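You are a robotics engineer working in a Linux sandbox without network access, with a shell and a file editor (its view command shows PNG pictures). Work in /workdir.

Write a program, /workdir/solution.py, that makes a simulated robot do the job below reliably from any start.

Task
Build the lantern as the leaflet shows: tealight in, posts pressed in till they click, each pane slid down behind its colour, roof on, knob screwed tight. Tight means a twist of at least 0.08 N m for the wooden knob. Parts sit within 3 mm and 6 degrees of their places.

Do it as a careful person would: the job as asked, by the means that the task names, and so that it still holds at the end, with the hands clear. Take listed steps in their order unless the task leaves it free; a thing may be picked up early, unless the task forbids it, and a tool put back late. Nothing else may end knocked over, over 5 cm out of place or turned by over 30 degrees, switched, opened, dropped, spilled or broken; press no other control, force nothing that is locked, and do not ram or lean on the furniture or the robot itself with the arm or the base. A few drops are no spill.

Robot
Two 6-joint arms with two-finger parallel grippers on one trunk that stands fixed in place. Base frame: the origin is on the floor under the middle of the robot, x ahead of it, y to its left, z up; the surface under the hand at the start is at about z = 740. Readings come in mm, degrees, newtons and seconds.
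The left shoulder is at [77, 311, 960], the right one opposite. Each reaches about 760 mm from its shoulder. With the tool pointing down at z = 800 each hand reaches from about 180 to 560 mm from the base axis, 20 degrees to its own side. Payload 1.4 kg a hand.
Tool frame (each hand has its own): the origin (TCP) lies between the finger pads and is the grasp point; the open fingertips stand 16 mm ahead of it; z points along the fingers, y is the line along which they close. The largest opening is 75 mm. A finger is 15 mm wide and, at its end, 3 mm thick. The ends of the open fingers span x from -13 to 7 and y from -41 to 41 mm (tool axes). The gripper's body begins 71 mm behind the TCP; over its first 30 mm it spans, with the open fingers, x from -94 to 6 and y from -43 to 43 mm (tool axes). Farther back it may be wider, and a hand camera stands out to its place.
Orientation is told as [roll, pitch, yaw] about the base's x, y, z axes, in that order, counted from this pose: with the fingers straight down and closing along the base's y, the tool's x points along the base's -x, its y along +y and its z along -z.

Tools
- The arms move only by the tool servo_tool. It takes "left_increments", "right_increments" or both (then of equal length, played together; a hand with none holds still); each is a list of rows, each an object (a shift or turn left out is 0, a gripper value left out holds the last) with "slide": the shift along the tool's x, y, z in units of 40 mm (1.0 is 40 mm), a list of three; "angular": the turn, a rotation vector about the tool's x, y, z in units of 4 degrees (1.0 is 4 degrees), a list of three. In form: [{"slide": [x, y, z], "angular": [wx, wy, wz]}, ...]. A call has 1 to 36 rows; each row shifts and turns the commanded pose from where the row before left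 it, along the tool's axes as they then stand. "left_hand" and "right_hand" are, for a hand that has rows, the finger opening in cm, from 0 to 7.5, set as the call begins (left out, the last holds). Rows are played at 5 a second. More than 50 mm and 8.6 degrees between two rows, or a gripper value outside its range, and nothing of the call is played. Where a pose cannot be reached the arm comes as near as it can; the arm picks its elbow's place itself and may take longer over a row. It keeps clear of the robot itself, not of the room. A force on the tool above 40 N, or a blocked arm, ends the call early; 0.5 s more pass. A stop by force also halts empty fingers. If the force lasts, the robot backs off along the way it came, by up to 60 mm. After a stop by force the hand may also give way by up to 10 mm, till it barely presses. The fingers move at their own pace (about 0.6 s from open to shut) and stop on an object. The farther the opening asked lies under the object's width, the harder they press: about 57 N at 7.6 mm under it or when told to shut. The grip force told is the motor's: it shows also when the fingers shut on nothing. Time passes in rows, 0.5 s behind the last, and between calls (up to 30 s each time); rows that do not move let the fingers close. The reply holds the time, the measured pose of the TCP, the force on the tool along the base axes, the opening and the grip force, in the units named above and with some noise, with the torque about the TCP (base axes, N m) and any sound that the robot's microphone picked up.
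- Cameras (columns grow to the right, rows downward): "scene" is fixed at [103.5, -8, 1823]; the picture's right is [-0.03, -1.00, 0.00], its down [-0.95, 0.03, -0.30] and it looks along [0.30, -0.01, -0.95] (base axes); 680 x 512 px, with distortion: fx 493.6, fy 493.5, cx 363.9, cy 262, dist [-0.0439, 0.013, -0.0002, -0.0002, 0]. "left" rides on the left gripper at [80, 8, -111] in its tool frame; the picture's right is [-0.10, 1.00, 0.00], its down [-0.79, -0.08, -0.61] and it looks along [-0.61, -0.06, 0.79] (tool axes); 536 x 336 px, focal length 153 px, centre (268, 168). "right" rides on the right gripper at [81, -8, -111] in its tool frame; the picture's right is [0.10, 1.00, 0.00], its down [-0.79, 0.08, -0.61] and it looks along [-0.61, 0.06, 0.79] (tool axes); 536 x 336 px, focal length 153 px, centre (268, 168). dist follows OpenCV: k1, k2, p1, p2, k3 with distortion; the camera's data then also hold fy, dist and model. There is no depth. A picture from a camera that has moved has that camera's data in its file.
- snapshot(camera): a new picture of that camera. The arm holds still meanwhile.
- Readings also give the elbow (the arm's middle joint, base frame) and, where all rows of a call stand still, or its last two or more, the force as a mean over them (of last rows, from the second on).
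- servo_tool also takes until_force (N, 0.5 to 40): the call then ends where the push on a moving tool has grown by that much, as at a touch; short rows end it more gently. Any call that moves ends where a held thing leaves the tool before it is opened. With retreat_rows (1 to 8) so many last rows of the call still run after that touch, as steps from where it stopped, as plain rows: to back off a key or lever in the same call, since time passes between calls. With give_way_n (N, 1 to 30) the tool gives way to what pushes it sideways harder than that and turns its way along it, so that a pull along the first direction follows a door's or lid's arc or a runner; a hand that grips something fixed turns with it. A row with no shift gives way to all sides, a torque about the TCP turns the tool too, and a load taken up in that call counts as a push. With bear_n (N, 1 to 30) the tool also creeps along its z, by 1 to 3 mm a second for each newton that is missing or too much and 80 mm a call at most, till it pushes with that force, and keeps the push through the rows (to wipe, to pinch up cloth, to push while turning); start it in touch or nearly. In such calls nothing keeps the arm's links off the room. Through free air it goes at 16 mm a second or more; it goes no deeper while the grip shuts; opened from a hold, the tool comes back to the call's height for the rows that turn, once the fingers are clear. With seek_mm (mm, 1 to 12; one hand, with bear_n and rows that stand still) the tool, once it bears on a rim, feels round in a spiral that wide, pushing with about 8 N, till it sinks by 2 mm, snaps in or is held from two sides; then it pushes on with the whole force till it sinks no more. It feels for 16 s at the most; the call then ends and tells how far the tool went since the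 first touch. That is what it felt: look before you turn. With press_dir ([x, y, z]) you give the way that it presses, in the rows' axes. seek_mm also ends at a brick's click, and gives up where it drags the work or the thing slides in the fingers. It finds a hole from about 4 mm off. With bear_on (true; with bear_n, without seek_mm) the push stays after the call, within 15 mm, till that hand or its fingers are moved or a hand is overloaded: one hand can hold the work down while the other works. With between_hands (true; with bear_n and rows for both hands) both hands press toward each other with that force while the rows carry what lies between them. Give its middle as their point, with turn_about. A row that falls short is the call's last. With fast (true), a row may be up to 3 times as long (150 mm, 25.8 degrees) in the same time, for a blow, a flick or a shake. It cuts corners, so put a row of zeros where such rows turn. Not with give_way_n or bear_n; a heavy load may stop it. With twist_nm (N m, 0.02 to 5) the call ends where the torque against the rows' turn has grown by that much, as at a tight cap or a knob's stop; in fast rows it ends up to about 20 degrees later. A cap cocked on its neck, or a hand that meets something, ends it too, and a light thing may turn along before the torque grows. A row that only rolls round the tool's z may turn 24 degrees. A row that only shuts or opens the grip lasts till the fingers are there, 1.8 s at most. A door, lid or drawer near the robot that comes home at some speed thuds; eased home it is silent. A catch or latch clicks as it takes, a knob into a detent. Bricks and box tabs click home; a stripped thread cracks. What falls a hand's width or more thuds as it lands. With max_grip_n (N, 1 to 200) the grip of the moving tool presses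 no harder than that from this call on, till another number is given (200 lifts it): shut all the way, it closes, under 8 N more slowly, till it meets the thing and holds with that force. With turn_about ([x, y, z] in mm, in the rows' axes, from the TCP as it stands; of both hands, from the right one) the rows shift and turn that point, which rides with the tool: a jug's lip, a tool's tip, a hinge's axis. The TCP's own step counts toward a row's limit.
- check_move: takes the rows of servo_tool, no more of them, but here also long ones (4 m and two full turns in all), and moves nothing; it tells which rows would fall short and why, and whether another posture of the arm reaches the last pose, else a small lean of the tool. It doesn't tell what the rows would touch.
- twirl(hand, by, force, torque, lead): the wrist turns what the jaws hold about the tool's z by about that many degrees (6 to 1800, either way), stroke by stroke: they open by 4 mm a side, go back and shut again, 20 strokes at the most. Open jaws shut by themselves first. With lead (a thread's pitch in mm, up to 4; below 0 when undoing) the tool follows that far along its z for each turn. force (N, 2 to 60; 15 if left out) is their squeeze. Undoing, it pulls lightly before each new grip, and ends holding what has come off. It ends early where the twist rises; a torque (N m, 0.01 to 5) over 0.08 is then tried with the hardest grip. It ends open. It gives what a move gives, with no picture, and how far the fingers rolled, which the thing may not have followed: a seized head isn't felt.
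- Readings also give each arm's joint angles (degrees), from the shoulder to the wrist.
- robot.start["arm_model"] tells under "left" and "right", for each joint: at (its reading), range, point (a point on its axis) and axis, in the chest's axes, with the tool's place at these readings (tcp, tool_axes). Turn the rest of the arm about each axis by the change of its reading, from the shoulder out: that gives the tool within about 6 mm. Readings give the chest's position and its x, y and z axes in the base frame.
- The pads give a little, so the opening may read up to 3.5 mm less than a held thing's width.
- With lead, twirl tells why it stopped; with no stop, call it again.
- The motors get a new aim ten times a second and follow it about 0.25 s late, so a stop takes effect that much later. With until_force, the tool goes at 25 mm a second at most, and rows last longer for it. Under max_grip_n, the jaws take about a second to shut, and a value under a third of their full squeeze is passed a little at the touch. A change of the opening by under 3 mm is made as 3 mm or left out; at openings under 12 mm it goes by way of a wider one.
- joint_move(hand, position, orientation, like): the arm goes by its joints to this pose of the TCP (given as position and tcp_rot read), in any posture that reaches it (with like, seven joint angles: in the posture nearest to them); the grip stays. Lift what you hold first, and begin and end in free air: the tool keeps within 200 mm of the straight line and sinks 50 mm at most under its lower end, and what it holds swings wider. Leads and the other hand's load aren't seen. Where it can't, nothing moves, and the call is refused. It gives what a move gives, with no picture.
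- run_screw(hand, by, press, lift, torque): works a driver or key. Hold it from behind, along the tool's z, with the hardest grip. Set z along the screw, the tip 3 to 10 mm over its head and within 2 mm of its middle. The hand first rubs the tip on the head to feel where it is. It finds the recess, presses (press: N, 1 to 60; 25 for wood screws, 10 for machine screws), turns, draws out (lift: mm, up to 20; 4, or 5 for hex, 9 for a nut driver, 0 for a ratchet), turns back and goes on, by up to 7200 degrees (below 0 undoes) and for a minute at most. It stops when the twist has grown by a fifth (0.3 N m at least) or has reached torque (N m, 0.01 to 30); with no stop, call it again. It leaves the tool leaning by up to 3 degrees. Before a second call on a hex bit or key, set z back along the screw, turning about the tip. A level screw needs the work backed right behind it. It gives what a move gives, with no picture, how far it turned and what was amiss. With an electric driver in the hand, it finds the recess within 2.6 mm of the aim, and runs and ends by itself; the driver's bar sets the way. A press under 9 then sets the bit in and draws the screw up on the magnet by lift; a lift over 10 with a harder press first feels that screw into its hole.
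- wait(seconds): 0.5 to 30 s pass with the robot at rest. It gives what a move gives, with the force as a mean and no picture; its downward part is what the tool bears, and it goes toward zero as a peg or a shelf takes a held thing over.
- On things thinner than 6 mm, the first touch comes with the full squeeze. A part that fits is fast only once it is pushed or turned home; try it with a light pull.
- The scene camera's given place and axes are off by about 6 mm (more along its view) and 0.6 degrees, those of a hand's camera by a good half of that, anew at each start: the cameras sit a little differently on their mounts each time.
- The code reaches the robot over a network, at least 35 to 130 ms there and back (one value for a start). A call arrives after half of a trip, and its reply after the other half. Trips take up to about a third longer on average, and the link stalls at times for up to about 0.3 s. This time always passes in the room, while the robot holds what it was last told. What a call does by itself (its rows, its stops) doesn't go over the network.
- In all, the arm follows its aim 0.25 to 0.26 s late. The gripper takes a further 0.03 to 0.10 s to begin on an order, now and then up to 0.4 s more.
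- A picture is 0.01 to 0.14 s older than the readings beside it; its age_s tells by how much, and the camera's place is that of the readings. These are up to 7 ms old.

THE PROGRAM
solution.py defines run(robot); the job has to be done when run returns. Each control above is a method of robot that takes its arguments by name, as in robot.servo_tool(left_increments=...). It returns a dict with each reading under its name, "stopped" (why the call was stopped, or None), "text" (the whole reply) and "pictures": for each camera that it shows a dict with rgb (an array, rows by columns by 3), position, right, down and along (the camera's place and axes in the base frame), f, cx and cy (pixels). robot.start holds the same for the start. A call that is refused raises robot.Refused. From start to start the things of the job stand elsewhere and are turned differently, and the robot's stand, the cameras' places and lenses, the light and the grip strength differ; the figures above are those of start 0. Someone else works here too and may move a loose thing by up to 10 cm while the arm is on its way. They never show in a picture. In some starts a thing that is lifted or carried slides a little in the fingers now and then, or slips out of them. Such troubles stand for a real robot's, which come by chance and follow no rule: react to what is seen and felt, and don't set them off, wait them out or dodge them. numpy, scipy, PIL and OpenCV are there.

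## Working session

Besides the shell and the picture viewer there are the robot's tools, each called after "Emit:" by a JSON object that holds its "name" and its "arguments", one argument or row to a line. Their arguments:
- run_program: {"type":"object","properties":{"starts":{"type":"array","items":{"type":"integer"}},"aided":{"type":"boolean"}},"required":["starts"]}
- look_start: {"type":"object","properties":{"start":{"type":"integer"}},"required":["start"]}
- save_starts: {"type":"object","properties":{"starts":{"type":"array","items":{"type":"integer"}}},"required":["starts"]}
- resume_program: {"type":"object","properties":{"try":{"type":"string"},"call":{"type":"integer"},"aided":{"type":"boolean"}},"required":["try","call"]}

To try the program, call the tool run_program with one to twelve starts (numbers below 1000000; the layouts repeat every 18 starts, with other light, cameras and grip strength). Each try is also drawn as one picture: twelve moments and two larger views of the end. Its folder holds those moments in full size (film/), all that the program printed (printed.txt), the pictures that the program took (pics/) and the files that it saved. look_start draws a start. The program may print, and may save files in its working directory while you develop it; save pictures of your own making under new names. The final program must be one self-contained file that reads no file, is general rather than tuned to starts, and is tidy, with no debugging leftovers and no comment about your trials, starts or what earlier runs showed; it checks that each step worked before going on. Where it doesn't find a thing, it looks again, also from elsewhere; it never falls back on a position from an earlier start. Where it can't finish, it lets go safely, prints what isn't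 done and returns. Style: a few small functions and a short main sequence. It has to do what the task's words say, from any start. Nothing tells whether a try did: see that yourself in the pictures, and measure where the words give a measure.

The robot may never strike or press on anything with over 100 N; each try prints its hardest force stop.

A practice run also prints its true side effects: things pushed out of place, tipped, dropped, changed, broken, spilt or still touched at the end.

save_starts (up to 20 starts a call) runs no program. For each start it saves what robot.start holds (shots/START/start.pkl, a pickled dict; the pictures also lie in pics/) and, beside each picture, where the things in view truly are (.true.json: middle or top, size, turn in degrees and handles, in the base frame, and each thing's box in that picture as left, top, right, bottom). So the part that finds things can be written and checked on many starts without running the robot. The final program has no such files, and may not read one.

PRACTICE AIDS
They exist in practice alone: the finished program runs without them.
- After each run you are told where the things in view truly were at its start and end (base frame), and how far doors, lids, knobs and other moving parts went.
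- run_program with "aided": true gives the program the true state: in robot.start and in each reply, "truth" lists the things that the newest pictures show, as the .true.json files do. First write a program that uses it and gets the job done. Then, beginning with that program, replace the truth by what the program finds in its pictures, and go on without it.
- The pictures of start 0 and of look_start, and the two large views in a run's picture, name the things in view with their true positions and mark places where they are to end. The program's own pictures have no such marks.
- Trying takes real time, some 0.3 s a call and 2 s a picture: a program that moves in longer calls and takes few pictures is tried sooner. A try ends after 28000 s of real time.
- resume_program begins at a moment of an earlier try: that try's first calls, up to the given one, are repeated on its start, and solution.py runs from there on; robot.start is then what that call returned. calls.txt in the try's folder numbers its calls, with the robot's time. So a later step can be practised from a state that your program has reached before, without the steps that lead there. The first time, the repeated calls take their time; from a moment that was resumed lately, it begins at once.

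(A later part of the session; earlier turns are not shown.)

```bash
cd /workdir/src; cat e_find.py
```

```text
# ------------------------------------------------------------------ finding things

SURE = 0.4      # a thing is there when this share of its outline shows
LOOKOUTS = [(10, 340), (0, 440), (-20, 220), (-100, 330), (0, 40)]     # these views cover one arm's side of the table
DRAWS = np.random.default_rng(0).normal(size=(2000, 6)) * np.linspace(0, 2, 2000)[:, None]


def base_in(view, height):
    """The base's frame and its bar colours, from four patches at this height round a square of the right size."""
    spots = []
    for colour in PANE_COLOURS:
        _, _, stats, middles = cv2.connectedComponentsWithStats((view.like(COLOURS[colour]) > 0.3).astype(np.uint8))
        middles = middles[1:][stats[1:, cv2.CC_STAT_AREA] >= 8][:20]
        rays = np.c_[(middles - view.centre) / view.f, np.ones(len(middles))] @ view.T[:3, :3].T
        spots.append(view.T[:3, 3] + rays * (height - view.T[2, 3]) / np.minimum(rays[:, 2:], -1e-3))
    if min(map(len, spots)) == 0:
        return None
    picks = grid(*[range(len(s)) for s in spots]).astype(int)
    points = np.stack([s[picks[:, k]] for k, s in enumerate(spots)], 1)
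    spokes = (points - points.mean(1, keepdims=True)) @ [1, 1j, 0]
    yaw = np.angle((spokes ** 4).sum(1)) / 4
    side = np.round((np.angle(spokes) - yaw[:, None]) / (np.pi / 2)).astype(int) % 4
    error = np.abs(spokes - BAR * np.exp(1j * (yaw[:, None] + side * np.pi / 2))).max(1)
    error[(np.sort(side) != np.arange(4)).any(1)] = np.inf
    k = error.argmin()
    if error[k] > 14:
        return None
    return shift(*points[k].mean(0)) @ spin(np.degrees(yaw[k])), [PANE_COLOURS[i] for i in np.argsort(side[k])]


def match(views, part, T, spread, frame=None):
    """The pose near T in which the part fits the pictures best: (share of its outline found, pose, covariance).

    Shifts and turns count along the axes of the frame, by default level ones through the part's middle.
    """
    frame = shift(*apply(T, part.shape.middle)) if frame is None else frame
    tries = DRAWS @ np.linalg.cholesky(spread).T

    def moved(x):
        return frame @ nudge(x) @ inv(frame) @ T

    def terms(x):
        return [(view, part.shape, inv(view.T) @ moved(x), part) for view in views]

    score = sum(search(view, part.shape, P, inv(view.T) @ moved(tries), part) for view, _, P, _ in terms(tries[0]))
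    near, best = (fit(terms, spread, tries[k], doubt=0.012) for k in (0, score.argmax()))
    x, spread, found = best if best[2] > near[2] + 0.05 else near
    return found, moved(x), spread


def recheck(views, part, T, narrow, wide, frame=None):
    """Like match, but stay close to T unless the pictures clearly show the part elsewhere."""
    kept, moved = (match(views, part, T, spread, frame) for spread in (narrow, wide))
    return moved if moved[0] > kept[0] + 0.1 else kept


def follow_base(view, base):
    """The base is loose as well: go by its bars where they show it clearly better than its last place does."""
    seen = base_in(view, 0)
    if seen and 6 < norm(gap(base.T, seen[0])) < 130:
        old, new = (match([view], base, T, variances(3, 3, .1, .1, .1, 3)) for T in (base.T, seen[0]))
        if new[0] > max(old[0] + 0.2, SURE):
            base.local, base.spread = new[1], variances(2, 2, 2)


def resting(part, attitude, place):
    """The part's pose when it lies in this attitude with its middle over the place."""
    x, y, _ = place - apply(attitude, part.shape.middle)
    return shift(x, y, ground(place) - apply(attitude, part.shape.rim)[:, 2].min()) @ attitude


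def guess(view, part):
    """Poses on the ground that suit a picture, best first: patches of the part's colour, tried in every attitude."""
    xs, ys, size = np.arange(-220, 141, 5), np.arange(-600, 601, 5), np.median(part.shape.size)
    places = grid(xs, ys, [0])
    places[:, 2] = ground(places) + 12
    points = apply(inv(view.T), places)
    beyond = points * (1 + 10 / (view.T[2, 3] - places[:, 2:]))     # where the same rays all but meet the ground
    like = view.sample(view.like(COLOURS[part.kind.colour]), view.pixels(points))
    like *= view.shows(beyond, part) & (norm(points) < 400)
    narrow, wide = (cv2.GaussianBlur(like.reshape(len(xs), -1), (0, 0), size / k).ravel() for k in (20, 6))
    patches, guesses = narrow - wide, []
    offsets = nudge(grid(*[np.linspace(-1, 1, 13) * (10 + size / 6)] * 2, *[[0]] * 4))
    for _ in range(5):
        place = places[patches.argmax()]
        patches[norm(places - place) < size] = -1
        for attitude in part.kind.rests:
            tries = offsets @ resting(part, attitude, place)
            score = search(view, part.shape, inv(view.T) @ tries[len(tries) // 2], inv(view.T) @ tries, part)
            guesses.append((score.max(), tries[score.argmax()]))
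    return [T for _, T in sorted(guesses, key=first, reverse=True)]


def has_room(view, part, T, lift, space=-2):
    """Lifted a little from pose T, does the part keep this much space to all other things?"""
    return all(clearance(part.shape, shift(z=lift) @ T, shape, view.T @ P) > space
               for owner, shape, P in view.blockers if owner is not part)


def in_sight(view, part, T):
    """A scrap of outline proves nothing, though a pane between the posts shows little more."""
    return part.is_pane or view.shows(apply(inv(view.T) @ T, part.shape.rim), part).mean() > 0.35


def suppose(view, part, T, spread):
    """The poses and spreads to try for a guess. A part that has been handled may lie on a thing or lean against it."""
    ray, middle = view.T[:3, 3] - apply(T, part.shape.middle), shift(*part.shape.middle)
    ray /= ray[2]
    for P in [shift(*ray * z) @ T for z in ((0, 8, 16) if part.handled else (0,))]:
        if has_room(view, part, P, 9) and in_sight(view, part, P):
            if not part.handled or has_room(view, part, P, 15, 12):
                return [(P, spread)]
            leaning = [shift(*ray * 10) @ P @ middle @ pitch(a) @ inv(middle) for a in (-20, 20) if part.kind is POST]
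            return [(Q, spread + block_diag(np.outer(ray, ray) * 36, variances(7, 7, 0))) for Q in [P, *leaning]]
    return []


def spot(view, part, likely, least):
    """Search a picture for a loose part, at its likely poses and wherever its colour shows."""
    spread = variances(4, 4, 2, part.kind.tilt, part.kind.tilt, 6)
    guesses = islice(filter(None, (suppose(view, part, T, spread) for T in guess(view, part))), 6)
    matches = [match([view], part, *start) for starts in guesses for start in starts]
    matches = [m for m in matches if has_room(view, part, m[1], 4 if part.handled else 9)]
    matches = [match([view], part, T, spread) for T in likely] + matches
    found, T, spread = max([m for m in matches if in_sight(view, part, m[1])], key=first, default=(0, None, None))
    if found > least:
        part.put(T)
        part.spread = spread
    return found > least


def sight(camera, part):
    """The direction from the part to the camera, along the part's axes."""
    return unit(apply(inv(part.T), camera[:3, 3]) - part.shape.middle)


def edge_on(camera, part):
    """A pane that is seen from its edge, or a post from its end, tells next to nothing of where it is."""
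    x, _, z = np.abs(sight(camera, part))
    return part.is_pane and x < 0.24 or part.kind is POST and z > 0.97


def covered(camera, part, things):
    """The share of the part that other things hide from the camera."""
    points = np.vstack([camera[:3, 3], apply(part.T, part.shape.rim)])
    seen = [(thing.shape, apply(inv(thing.T), points)) for thing in things if thing is not part]
    return np.any([shape.hides(eye, np.array(rim)) for shape, (eye, *rim) in seen], axis=0).mean()


def lying_post(part, T):
    return part.kind is POST and abs(T[2, 2]) < 0.5


def dazzles(view, part):
    """A lying post may mirror the lamp, and then shows white."""
    green = view.sample(view.rgb, view.pixels(apply(inv(view.T) @ part.T, part.shape.rim)))[:, 1]
    return lying_post(part, part.T) and np.mean(green > 190) > 0.08


def confirm(view, part):
    """May a part still be about where it was? If so, take over what the picture adds."""
    if edge_on(view.T, part):
        return True
    spread = part.spread + variances(1, 1, .7, .5, .5, .5)
    found, T, spread = recheck([view], part, part.T, spread, spread + variances(4, 4, .7, 2, 2, 3))
    if found > SURE:
        part.put(T, part.carrier)
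        part.spread = spread
    return found > SURE or dazzles(view, part)


def look_at(arm, part, point, distance, yaw):
    """Take a picture that shows the point clear of the fingers, from about this distance and direction."""
    choices = []
    for turn, lean in grid(np.arange(-90, 91, 30), (10, 25, 40, 55)):
        camera = tool(turn, lean) @ arm.mount
        goal = tool(turn, lean, point - apply(camera, unit(np.array([0, -0.3, 1])) * distance))
        effort = arm.effort([goal], arm.width) + abs(turn - yaw) / 60 + lean / 30
        if part.local is not None:      # a pane is best seen on its face, and a post's peg from the side
            camera = goal @ arm.mount
            effort += 9 * edge_on(camera, part) + 6 * (part.kind is POST) * abs(sight(camera, part)[2])
            effort += 12 * covered(camera, part, arm.bench.known())
        choices.append((effort, goal))
    effort, goal = min(choices, key=first)
    if effort == np.inf:
        raise Trouble(f"the {arm.side} camera cannot get there")
    arm.travel(goal)
    return arm.look()


def observe(arm, from_front=False):
    """Hold this hand clear of the lantern, where its camera sees the other hand's work from another side."""
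    yaw, x, y = (-78, -215, 80) if from_front else (-65, -70, 190)
    goal = tool(yaw * arm.sign, 56, (x, y * arm.sign, 200))
    if norm(gap(arm.T, goal)) > 20:
        arm.travel(goal)
        arm.fingers(0)


def on_side(arm, point):
    """Is the point on this arm's side of the table, or at the lantern between the sides?"""
    return point[1] * arm.sign > -75


def seek(arm, part, likely, yaw, least):
    """Look for a part from one place after another, and then once more from close by. Was it found?"""
    places = [apply(T, part.shape.middle) for T in likely if on_side(arm, T[:3, 3])]
    for place in places + [np.array([x, y * arm.sign, BOARD_TOP]) for x, y in LOOKOUTS]:
        with suppress(Trouble):
            if spot(look_at(arm, part, place, 270, yaw), part, likely, SURE):
                close = look_at(arm, part, apply(part.T, part.shape.middle), 140 + part.shape.size.max() / 2, yaw)
                if spot(close, part, [part.T], least):
                    return True
        part.put(None)
    return False


def find(arm, part):
    """Search this arm's side and, for a part that may have fallen, the other side too; then again, from elsewhere."""
    likely = [T for T in (part.T, part.source) if T is not None]
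    part.put(None)
    for yaw, least in ((0, 0.65 if part.kind is POST else 0.5), (-45, SURE)):
        for seeker in [arm, arm.other] if part.handled else [arm]:
            observe(seeker.other)
            if seek(seeker, part, likely, yaw * seeker.sign, least):
                return
    raise Trouble(f"the {part.name} is nowhere to be seen")


def find_base(bench):
    """Look down with both hands till the base shows, and get to know their cameras on the way."""
    arms, views = (bench.right, bench.left), {}
    stations = (-30, 380, 220), (-10, 400, 130), (-40, 340, 150), (0, 330, 200), (-20, 430, 170)
    for k, (yaw, x, y) in enumerate(stations):
        for arm in arms:
            arm.swing(arm.aim(tool(yaw * arm.sign, 25, (x, y * arm.sign, 950)))[1])
            views.setdefault(arm, [View(arm.robot.start["pictures"][arm.side])]).append(arm.snapshot())
        seen = [base for arm in arms for view in views[arm][1:] if (base := base_in(view, TABLE_HEIGHT - TABLE_TOP))]
        if k > 0 and seen and all([arm.find_fingers(views[arm]) for arm in arms]):
            break
    if not seen:
        raise Trouble("the lantern's base is nowhere to be seen")
    return seen[-1]


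def kit_parts(sides):
    """The parts in the leaflet's order, each with its place on the base. Posts and panes come in the board's racks."""
    posts = [Part("post", POST.shape, shift(x, y, -8), POST, home) for (x, y), home in zip(POST_RACK, SOCKETS)]
    slots = [shift(x, y, BOARD_TOP) @ pitch(2.7) for x, y in PANE_RACK]
    panes = [Part(colour + " pane", PANES[colour].shape, slot, PANES[colour], spin(90 * k) @ shift(SOCKET))
             for k, (colour, slot) in enumerate(zip(sides, slots))]
    return [Part("tealight", TEALIGHT.shape, None, TEALIGHT, shift(z=-5)), *posts, *panes,
            Part("roof", ROOF.shape, None, ROOF, shift(z=94)), Part("knob", KNOB.shape, None, KNOB, shift(z=141))]


def scan(arm):
    """Three pictures of this arm's half of the board; they teach how far its readings are off."""
    views = []
    for yaw, lean, x, y, z in ((-25, 10, -100, 150, 220), (-50, 35, -40, 140, 170), (10, 30, -70, 200, 190)):
        arm.swing(arm.aim(tool(yaw * arm.sign, lean, (x, y * arm.sign, z)))[1])
        views.append(arm.look())
    if not arm.drift.seen:
        raise Trouble("the board cannot be made out")
    return views


def sort_panes(panes, views):
    """See which colour stands in which rack."""
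    def score(pane, owner):
        seen = [(view, inv(view.T) @ owner.T) for view in views]
        return sum(search(view, pane.shape, T, T[None], owner)[0] for view, T in seen)

    slots, scores = [pane.T for pane in panes], [[score(pane, owner) for owner in panes] for pane in panes]
    for pane, k in zip(panes, linear_sum_assignment(scores, maximize=True)[1]):
        pane.put(slots[k])


def survey(bench):
    """Find the base and learn how the kit is laid out round it."""
    bench.frame, sides = find_base(bench)
    bench.base = Part("base", base_shape(sides), np.eye(4))
    bench.base.spread = variances(1, 1, 1)
    bench.parts = kit_parts(sides)
    scan(bench.left)
    sort_panes([part for part in bench.parts if part.is_pane], scan(bench.right))
```

```bash
cd /workdir/src; cat f_job.py
```

```text
# ------------------------------------------------------------------ handling

TOUCH = 5.5         # the arm's lag when a part rests on something with a few newtons
SAG = 10.0          # the arm may stay this far below its aim
STROKE = 100        # degrees that the knob is turned between two grips
FLIP = shift(z=100) @ pitch(180)            # turns a post end for end
IN_PADS = np.array([1, 0, 1, 0, 1, 0])      # flat pads leave a part free to slide in x and z and to swivel about y


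def stance(part, T):
    """The pose in which the fingers take a part that is seen at pose T."""
    if part.is_pane and T[2, 2] > 0.99 and T[2, 3] < BOARD_TOP / 2:     # loose in its rack: handier tipped to the robot
        return shift(*T[:3, 3]) @ pitch(-1) @ spin(np.degrees(np.arctan2(T[1, 0], T[0, 0])))
    if lying_post(part, T):                                             # flat on one face
        middle, roll = apply(T, part.shape.middle), np.degrees(np.arctan2(T[2, 1], T[2, 0]))
        return shift(z=max(ground(middle) + 8 - middle[2], 0)) @ T @ spin((roll + 45) % 90 - 45)
    return T


def taking(part):
    """The tool's poses that it takes to pick the part up, as a function of the one for the grip."""
    return lambda G: [G, shift(z=part.kind.lift) @ G]


def entry(part, target):
    """How high above the target the part may first meet it: on the lantern, in a pane's rack or on bare ground."""
    return part.kind.entry if target[2, 3] > BOARD_TOP / 2 else 17 if part.is_pane else 9


def placing(part, target):
    """The tool's poses that it takes to put the part at the target, as a function of the last one."""
    strokes = [target @ spin(-STROKE) @ inv(target)] if part.kind is KNOB and target[2, 3] > 100 else []
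    moves = [shift(z=max(entry(part, target) + 20, part.kind.lift)), np.eye(4), *strokes]
    return lambda G: [move @ G for move in moves]


def best_turn(arm, part, T, grip, goals):
    """Of the part's like-looking turns about its axis at pose T, the handiest for this grip: (effort, turned pose)."""
    choices = T @ turned(part.kind.symmetry, 360)
    efforts = [arm.effort(goals(G), part.kind.opening, part) if G[2, 2] < 0.1 else np.inf for G in choices @ grip]
    return min(efforts), choices[int(np.argmin(efforts))]


def plan(arm, part, source, target):
    """The handiest way to take a part from one pose to another: (effort, grip, the two poses as turned for it)."""
    best = (np.inf, None, None, None)
    for rank, grip in enumerate(part.kind.grips):
        take, taken = best_turn(arm, part, stance(part, source), grip, taking(part))
        taken = source @ inv(stance(part, source)) @ taken
        if take + rank / 3 < best[0]:
            place, placed = best_turn(arm, part, target, grip, placing(part, target))
            best = min(best, (take + place + rank / 3, grip, taken, placed), key=first)
        if best[0] - rank / 3 < (1.8 if part.is_pane else 4.5):
            break
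    return best


def check_hold(arm, part):
    """The fingers' opening tells whether they have the part."""
    if abs(arm.width - part.kind.width) > max(1.5, part.kind.width / 7):
        part.put(part.T)
        raise Trouble(f"the {part.name} is not in the fingers")


def watch(arm, part):
    """See how a part sits in the fingers now; over the lantern, with both cameras."""
    views = [eye.look() for eye in ([arm, arm.other] if norm(part.T[:2, 3]) < 100 else [arm])]
    check_hold(arm, part)
    for view in views:
        follow_base(view, arm.bench.base)
    if part.kind is TEALIGHT:       # its wax hardly shows against the yellow bar
        side = arm.bench.base.T @ next(p.home for p in arm.bench.parts if p.kind is PANES["yellow"])
        for view in views:
            view.mask(apply(side, box([BAR - SOCKET, 0, 0], [26, 68, 1])))
    if all(edge_on(view.T, part) for view in views):
        return
    T = arm.T @ nudge(gap(np.eye(4), part.local @ part.grip) * IN_PADS) @ inv(part.grip)
    swivel = 12 if len(views) > 1 else 3    # the hand's own camera can hardly tell it
    narrow = variances(1, .3, 1, .3, 1, .3)
    found, T, _ = recheck(views, part, T, narrow, variances(8, .3, 8, .3, swivel, .3), arm.T)
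    if found > SURE:
        part.put(T, arm)
    if len(views) > 1 and lying_post(part, part.source):        # as it lay, its ends may have been mixed up
        if match(views, part, part.T @ FLIP, narrow, arm.T)[0] > max(found + 0.025, SURE):
            part.local, part.grip, part.source = part.local @ FLIP, FLIP @ part.grip, part.source @ FLIP
            raise Trouble("the post is upside down")


def grasp(arm, part, grip):
    """Close in on a part, making sure on the way that it is still there, and grip it."""
    arm.opening, part.source, part.grip = part.kind.opening, stance(part, part.T), grip
    arm.travel(shift(z=part.kind.lift) @ part.source @ grip)
    for back in (part.kind.lift - 18, 0):
        if not confirm(arm.look(), part) or norm(gap(part.source, part.T)[:3]) > 18:
            raise Trouble(f"the {part.name} is not where it was")
        arm.line(shift(z=back) @ stance(part, part.T) @ grip, step=12)
    confirm(arm.look(), part)       # this look only trims the aim: from here on, the fingers tell whether it is there
    goal = stance(part, part.T) @ grip
    arm.settle(goal)
    arm.fingers(0, max_grip_n=part.kind.squeeze)
    part.carrier, part.local = arm, inv(grip @ nudge(gap(goal, arm.T) * IN_PADS))
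    check_hold(arm, part)


def pick(arm, part, grip):
    """Grip a part, lift it out and see how it sits in the fingers."""
    grasp(arm, part, grip)
    arm.line(shift(z=part.kind.lift) @ arm.T, step=8)
    watch(arm, part)


def sink(arm, part, target, limit=TOUCH):
    """Lower a held part on to the target until it skids off or the arm lags by the limit. Did it get there?"""
    depth = entry(part, target)
    near = min(depth / 2, 3.2) if depth < 50 else 40    # a pane that binds deep in its grooves slides home once let go
    for _ in range(40):
        error = gap(arm.T, target @ inv(part.local))
        x, y, z = arm.T[:3, :3] @ error[:3]
        skids = arm.lag > TOUCH and norm(part.T[:2, 3] - target[:2, 3]) > 12
        if arm.lag > limit or skids or z > (-near if part.kind is POST else 8):
            break
        step = min(-z - 4, 25) if 8 < -z < depth - 8 else 3.5
        sideways, most = (arm.command - arm.reading)[:2, 3], 6 + max(arm.lag, 0) / 2
        x, y = np.clip(sideways + 0.7 * np.array([x, y]), -most, most) - sideways
        arm.play([shift(x, y, -step) @ arm.command @ nudge(error * [0, 0, 0, .7, .7, .7])], step=max(step / 4, 1.8))
    return -z < near and not skids


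def press(arm, post, target):
    """Push a post straight down, ever harder, until it clicks."""
    arm.clicked = False
    for more in [1.2] * 3 + [2.4] * 10:
        error = gap(arm.T, target @ inv(post.local))
        x, y, z = arm.T[:3, :3] @ error[:3]
        if arm.clicked or np.hypot(x, y) > 10 or z > 12:
            break
        trim = shift(0.7 * x, 0.7 * y) @ arm.command @ nudge(error * [0, 0, 0, .7, .7, .7])
        arm.play([trim @ nudge(arm.lead([0, 0, -more]))], step=3)
    arm.ease()
    return arm.clicked


def wiggle(arm, knob, target):
    """Bear down in ever wider circles, so that a knob that stands on the stud's tip drops over it."""
    circles = [spin(a) @ shift(4 + a / 300) @ spin(-a) for a in range(0, 1050, 30)]
    arm.play([move @ arm.command for move in [*circles, np.eye(4)]], step=9)
    return knob.T[2, 3] - target[2, 3] < 1.5


def lower(arm, part, place, seat=None):
    """Set a held part into its place (a function, as the base may give way), feeling round for it if need be."""
    def above(height):
        return shift(z=depth + height) @ offset @ place() @ inv(part.local)

    depth, offset = entry(part, place()), np.eye(4)
    arm.travel(above(max(20, 36 - depth)))
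    for k in range(8):
        watch(arm, part)
        offset = spin(137.5 * k) @ shift(1.2 * k ** 0.5) @ spin(-137.5 * k)
        if arm.effort([above(7), above(-depth)], arm.width, part, slack=3) == np.inf:
            raise Trouble(f"the {part.name} sits askew in the fingers")
        arm.line(above(7), step=6)
        free = arm.lag
        if free > 2 * TOUCH:        # it bears on something already: it has slid down in the fingers
            part.put(shift(z=-7 - free) @ part.T, arm)
            arm.line(above(20), step=6)
            continue
        watch(arm, part)
        arm.settle(above(6))
        entered = sink(arm, part, offset @ place(), TOUCH + max(free / 2, -0.5))
        arm.bench.base.spread += variances(1, 1, 1)
        if entered and (not seat or seat(arm, part, offset @ place())):
            return
        rise(arm, max(above(10)[2, 3] - arm.T[2, 3], 8), step=6)
    raise Trouble(f"the {part.name} does not go into its place")


def rise(arm, height, step):
    """Lift the hand straight up, by this much or as far as the arm reaches."""
    heights = [z for z in np.linspace(0, height, 9)[1:] if z > 0 and arm.aim(shift(z=z) @ arm.T)[2] > 0]
    if heights:
        arm.line(shift(z=heights[-1]) @ arm.T, step=step)


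def let_go(arm):
    """Stop pushing, open the fingers and lift them clear."""
    arm.ease()
    if part := arm.load:
        arm.fingers(part.kind.opening)
        part.put(part.T)
    rise(arm, (part.kind if part else KNOB).lift + SAG, step=12)


def free_places(arm, part):
    """The poses in which the part could lie on a free stretch of the board or in front of it, spot by spot."""
    others = [p for p in arm.bench.known() if p is not part]
    for x, y in ((-55, 200), (-55, 330), (-170, 200), (-170, 90), (-30, 120)):
        poses = [resting(part, attitude, np.array([x, y * arm.sign, 0])) for attitude in part.kind.rests[::2]]
        yield [T for T in poses if all(clearance(part.shape, shift(z=15) @ T, p.shape, p.T) > 12 for p in others)]


def put_back(arm, part):
    """Get rid of a held part without dropping it: where it came from, or else on the board."""
    rise(arm, min(part.kind.entry + 10, 120 - part.T[2, 3]), step=8)
    for poses in [[part.source], *free_places(arm, part)]:
        ways = [best_turn(arm, part, T, inv(part.local), placing(part, T)) for T in poses]
        effort, placed = min(ways, key=first, default=(np.inf, None))
        if effort < np.inf and arm.load:
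            with suppress(Trouble):
                lower(arm, part, lambda: placed)
                break
    else:
        if arm.load:
            with suppress(Trouble):
                arm.travel(shift(*[-55, 130 * arm.sign, 30] - apply(part.T, part.shape.middle)) @ shift(z=20) @ arm.T)
            with suppress(Trouble):
                sink(arm, part, shift(z=TABLE_TOP - part.T[2, 3]) @ part.T)
    let_go(arm)


def shunt(arm, part):
    """No one grip takes the part home: lay it down where it is handier."""
    home, best = arm.bench.base.T @ part.home, (np.inf, None, None, None)
    source, grips = stance(part, part.T), [*part.kind.grips, *part.kind.spare]
    takes = [(*best_turn(arm, part, source, grip, taking(part)), grip) for grip in grips]
    takes = [take for take in sorted(takes, key=first)[:5] if take[0] < np.inf]
    for poses in free_places(arm, part):
        for T in poses if takes and best[0] > 12 else []:
            later = plan(arm, part, T, home)[0]
            for effort, taken, grip in takes:
                if effort + later + 1 < best[0]:
                    place, placed = best_turn(arm, part, T, grip, placing(part, T))
                    best = min(best, (effort + place + later, grip, taken, placed), key=first)
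    _, grip, taken, placed = best
    if grip is None:
        raise Trouble(f"no grip takes the {part.name} to its place")
    part.put(taken)
    pick(arm, part, grip)
    lower(arm, part, lambda: placed)
    let_go(arm)


def screw(arm, knob):
    """Turn the knob clockwise stroke by stroke, following it down, until the twist stops two strokes running."""
    base, stops, grip = arm.bench.base, 0, inv(knob.local)
    yaw, top = gap(base.T, knob.T)[5], min(knob.T[2, 3] + 2, 147.5)

    def about_stud(height, turn):
        return base.T @ shift(z=height) @ spin(yaw + turn) @ grip

    for k in range(36):
        height = max(top - STROKE / 360 * 1.2 * k, 141.5)
        arm.line(*[about_stud(height - 2.5, -a) for a in np.linspace(0, STROKE, 15)[1:]], twist_nm=0.15)
        stops = stops + 1 if arm.reply["stopped"] else 0
        knob.put(base.T @ shift(z=height), base)
        if stops:
            arm.ease()
        arm.fingers(40)
        base.spread += variances(.5, .5, .5)
        if stops >= 2 or k % 3 == 0:
            arm.look()
        if stops >= 2:
            return
        turn = gap(about_stud(0, 0) @ inv(grip), arm.T @ inv(grip))[5]
        if k == 0:
            grip = tool(0, 45, (-3, 0, 19))
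        arm.line(*[about_stud(height + 1, a) for a in np.linspace(turn, 0, 14)[1:]], turn=8.5)
        if k % 3 == 0:
            arm.look()
        arm.settle(about_stud(height + 1, 0), 0.9)
        arm.fingers(0, max_grip_n=KNOB.squeeze)
        if abs(arm.width - KNOB.width) > 3:
            raise Trouble("the knob is not on its stud")
    raise Trouble("the knob does not get tight")


def fills(view, pane, T):
    """Does the pane's colour fill its face at this pose and end at its top? Between the posts its edges are hidden."""
    def colour(low, high):
        face = apply(inv(view.T) @ T, grid([0], np.arange(-30, 31, 5), np.arange(low, high, 3)))
        face = view.pixels(face[view.shows(face, pane)])
        return np.median(view.sample(view.like(COLOURS[pane.kind.colour]), face)) if len(face) > 15 else 0

    return colour(8, 95) > max(0.25, 2 * colour(104, 116))


def at_home(arm, part):
    """Do the cameras show the part in its place? For a post, the click has told already."""
    views, base = [arm.look(), arm.other.look()], arm.bench.base
    T = home = base.T @ part.home
    done = part.kind is POST or part.is_pane and any(fills(view, part, home) for view in views)
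    if not done:
        turn, slack = (0.5, 5) if part.kind is KNOB else (4, 3.5)       # the stud keeps the knob upright and centred
        found, T, _ = match(views, part, home, variances(3, 3, 3, turn, turn, turn))
        off = gap(home @ shift(*part.shape.middle), T @ shift(*part.shape.middle))
        off = np.array([norm(off[:2]) / slack, off[2] / 1.6, norm(off[3:5]) / 2.5, off[5] / 5])
        done = found > SURE and np.abs(off).max() < (2 if part.is_pane else 1)
    part.put(home if done else T, base if done else None)
    return done


def free_socket(bench, post):
    """The posts are all alike: whichever comes next takes the farthest socket that no other one blocks."""
    others = [inv(bench.base.T) @ p.T for p in bench.known() if p.kind is POST and p is not post]
    return max(SOCKETS, key=lambda S: all(clearance(POST.shape, S, POST.shape, T) > 1 for T in others))


def install(arm, part):
    """One go at a part: take it, seat it, let go and check it."""
    base = arm.bench.base
    if part.kind is POST:
        part.home = free_socket(arm.bench, part)
    _, grip, taken, placed = plan(arm, part, part.T, base.T @ part.home)
    if grip is None:
        return shunt(arm, part)
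    home = inv(base.T) @ placed @ shift(z=7 * (part.kind is KNOB))
    if part.kind is KNOB:
        arm.other.fingers(75)       # shut, they would hide the knob from their camera
    if part.kind is KNOB and norm(part.T[:3, 3] - placed[:3, 3]) < 9:       # on its thread already: never lift it
        part.put(shift(z=part.T[2, 3] - placed[2, 3]) @ placed)
        grasp(arm, part, grip)
    else:
        part.put(taken)
        pick(arm, part, grip)
        observe(arm.other, from_front=abs((placed @ grip)[0, 1]) > 0.9 and part.kind is not KNOB)
        lower(arm, part, lambda: base.T @ home, press if part.kind is POST else wiggle if part.kind is KNOB else None)
    if part.kind is KNOB:
        screw(arm, part)
    let_go(arm)
    if not at_home(arm, part):
        raise Trouble(f"the {part.name} does not sit in its place")


def empty(arm):
    """After a go that failed, lift the hand clear. If it still holds a part, lay that down first and return it."""
    if arm.load:
        arm.fingers(0)
        with suppress(Trouble):
            check_hold(arm, arm.load)
    if held := arm.load:
        put_back(arm, held)
    else:
        let_go(arm)
    return held


def recover(arm, part):
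    """Before another go: empty the hand and look for the part anew."""
    if empty(arm) and part.kind is POST:    # it stays as it was laid down, and the hand knows best which end is which
        return
    for other in arm.bench.parts[-2:]:      # a fallen post is easily mistaken for the roof or the knob: find them first
        if part.kind is POST and other.local is None:
            with suppress(Trouble):
                find(arm, other)
    find(arm, part)


def insist(arm, part, goes):
    """Do these goes get the part into its place? If it has rolled over to the other arm's side, that arm takes over."""
    for go in goes:
        try:
            if go:
                recover(arm, part)
            elif part.kind in (TEALIGHT, ROOF, KNOB):
                find(arm, part)
            arm = arm if on_side(arm, part.T[:3, 3]) else arm.other
            observe(arm.other)
            install(arm, part)
            if part.carrier is arm.bench.base:
                return True
        except Trouble as trouble:
            print(f"{trouble}; trying again")
    empty(arm)
    return False


def do_step(arm, parts):
    """Of the panes, the handiest goes first. A part that keeps giving trouble waits till the others are fitted."""
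    waiting = []
    while parts:
        observe(arm.other)
        if parts[0].is_pane:
            parts.sort(key=lambda pane: plan(arm, pane, pane.T, arm.bench.base.T @ pane.home)[0])
        part = parts.pop(0)
        if not insist(arm, part, range(4)):
            waiting.append(part)
    for part in waiting:
        if not insist(arm, part, range(4, 12)):
            raise Trouble(f"the {part.name} could not be fitted")


def build(bench):
    """The leaflet's steps in their order."""
    tealight, *others, roof, knob = bench.parts
    do_step(bench.right, [tealight])
    do_step(bench.left, others[:4])
    do_step(bench.right, others[4:])
    do_step(bench.left, [roof])
    do_step(bench.left, [knob])


def withdraw(bench):
    """Lay down whatever is still held and take both hands clear."""
    for arm in (bench.left, bench.right):
        with suppress(Trouble):
            if arm.load:
                put_back(arm, arm.load)
            observe(arm)


def run(robot):
    bench = Bench(robot)
    try:
        survey(bench)
        build(bench)
        print("The lantern is built.")
    except Trouble as trouble:
        missing = [part.name for part in bench.parts if part.carrier is not bench.base] or ["everything"]
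        print(f"Stopped, as {trouble}. Not fitted: {', '.join(missing)}.")
    if bench.parts:
        withdraw(bench)
```

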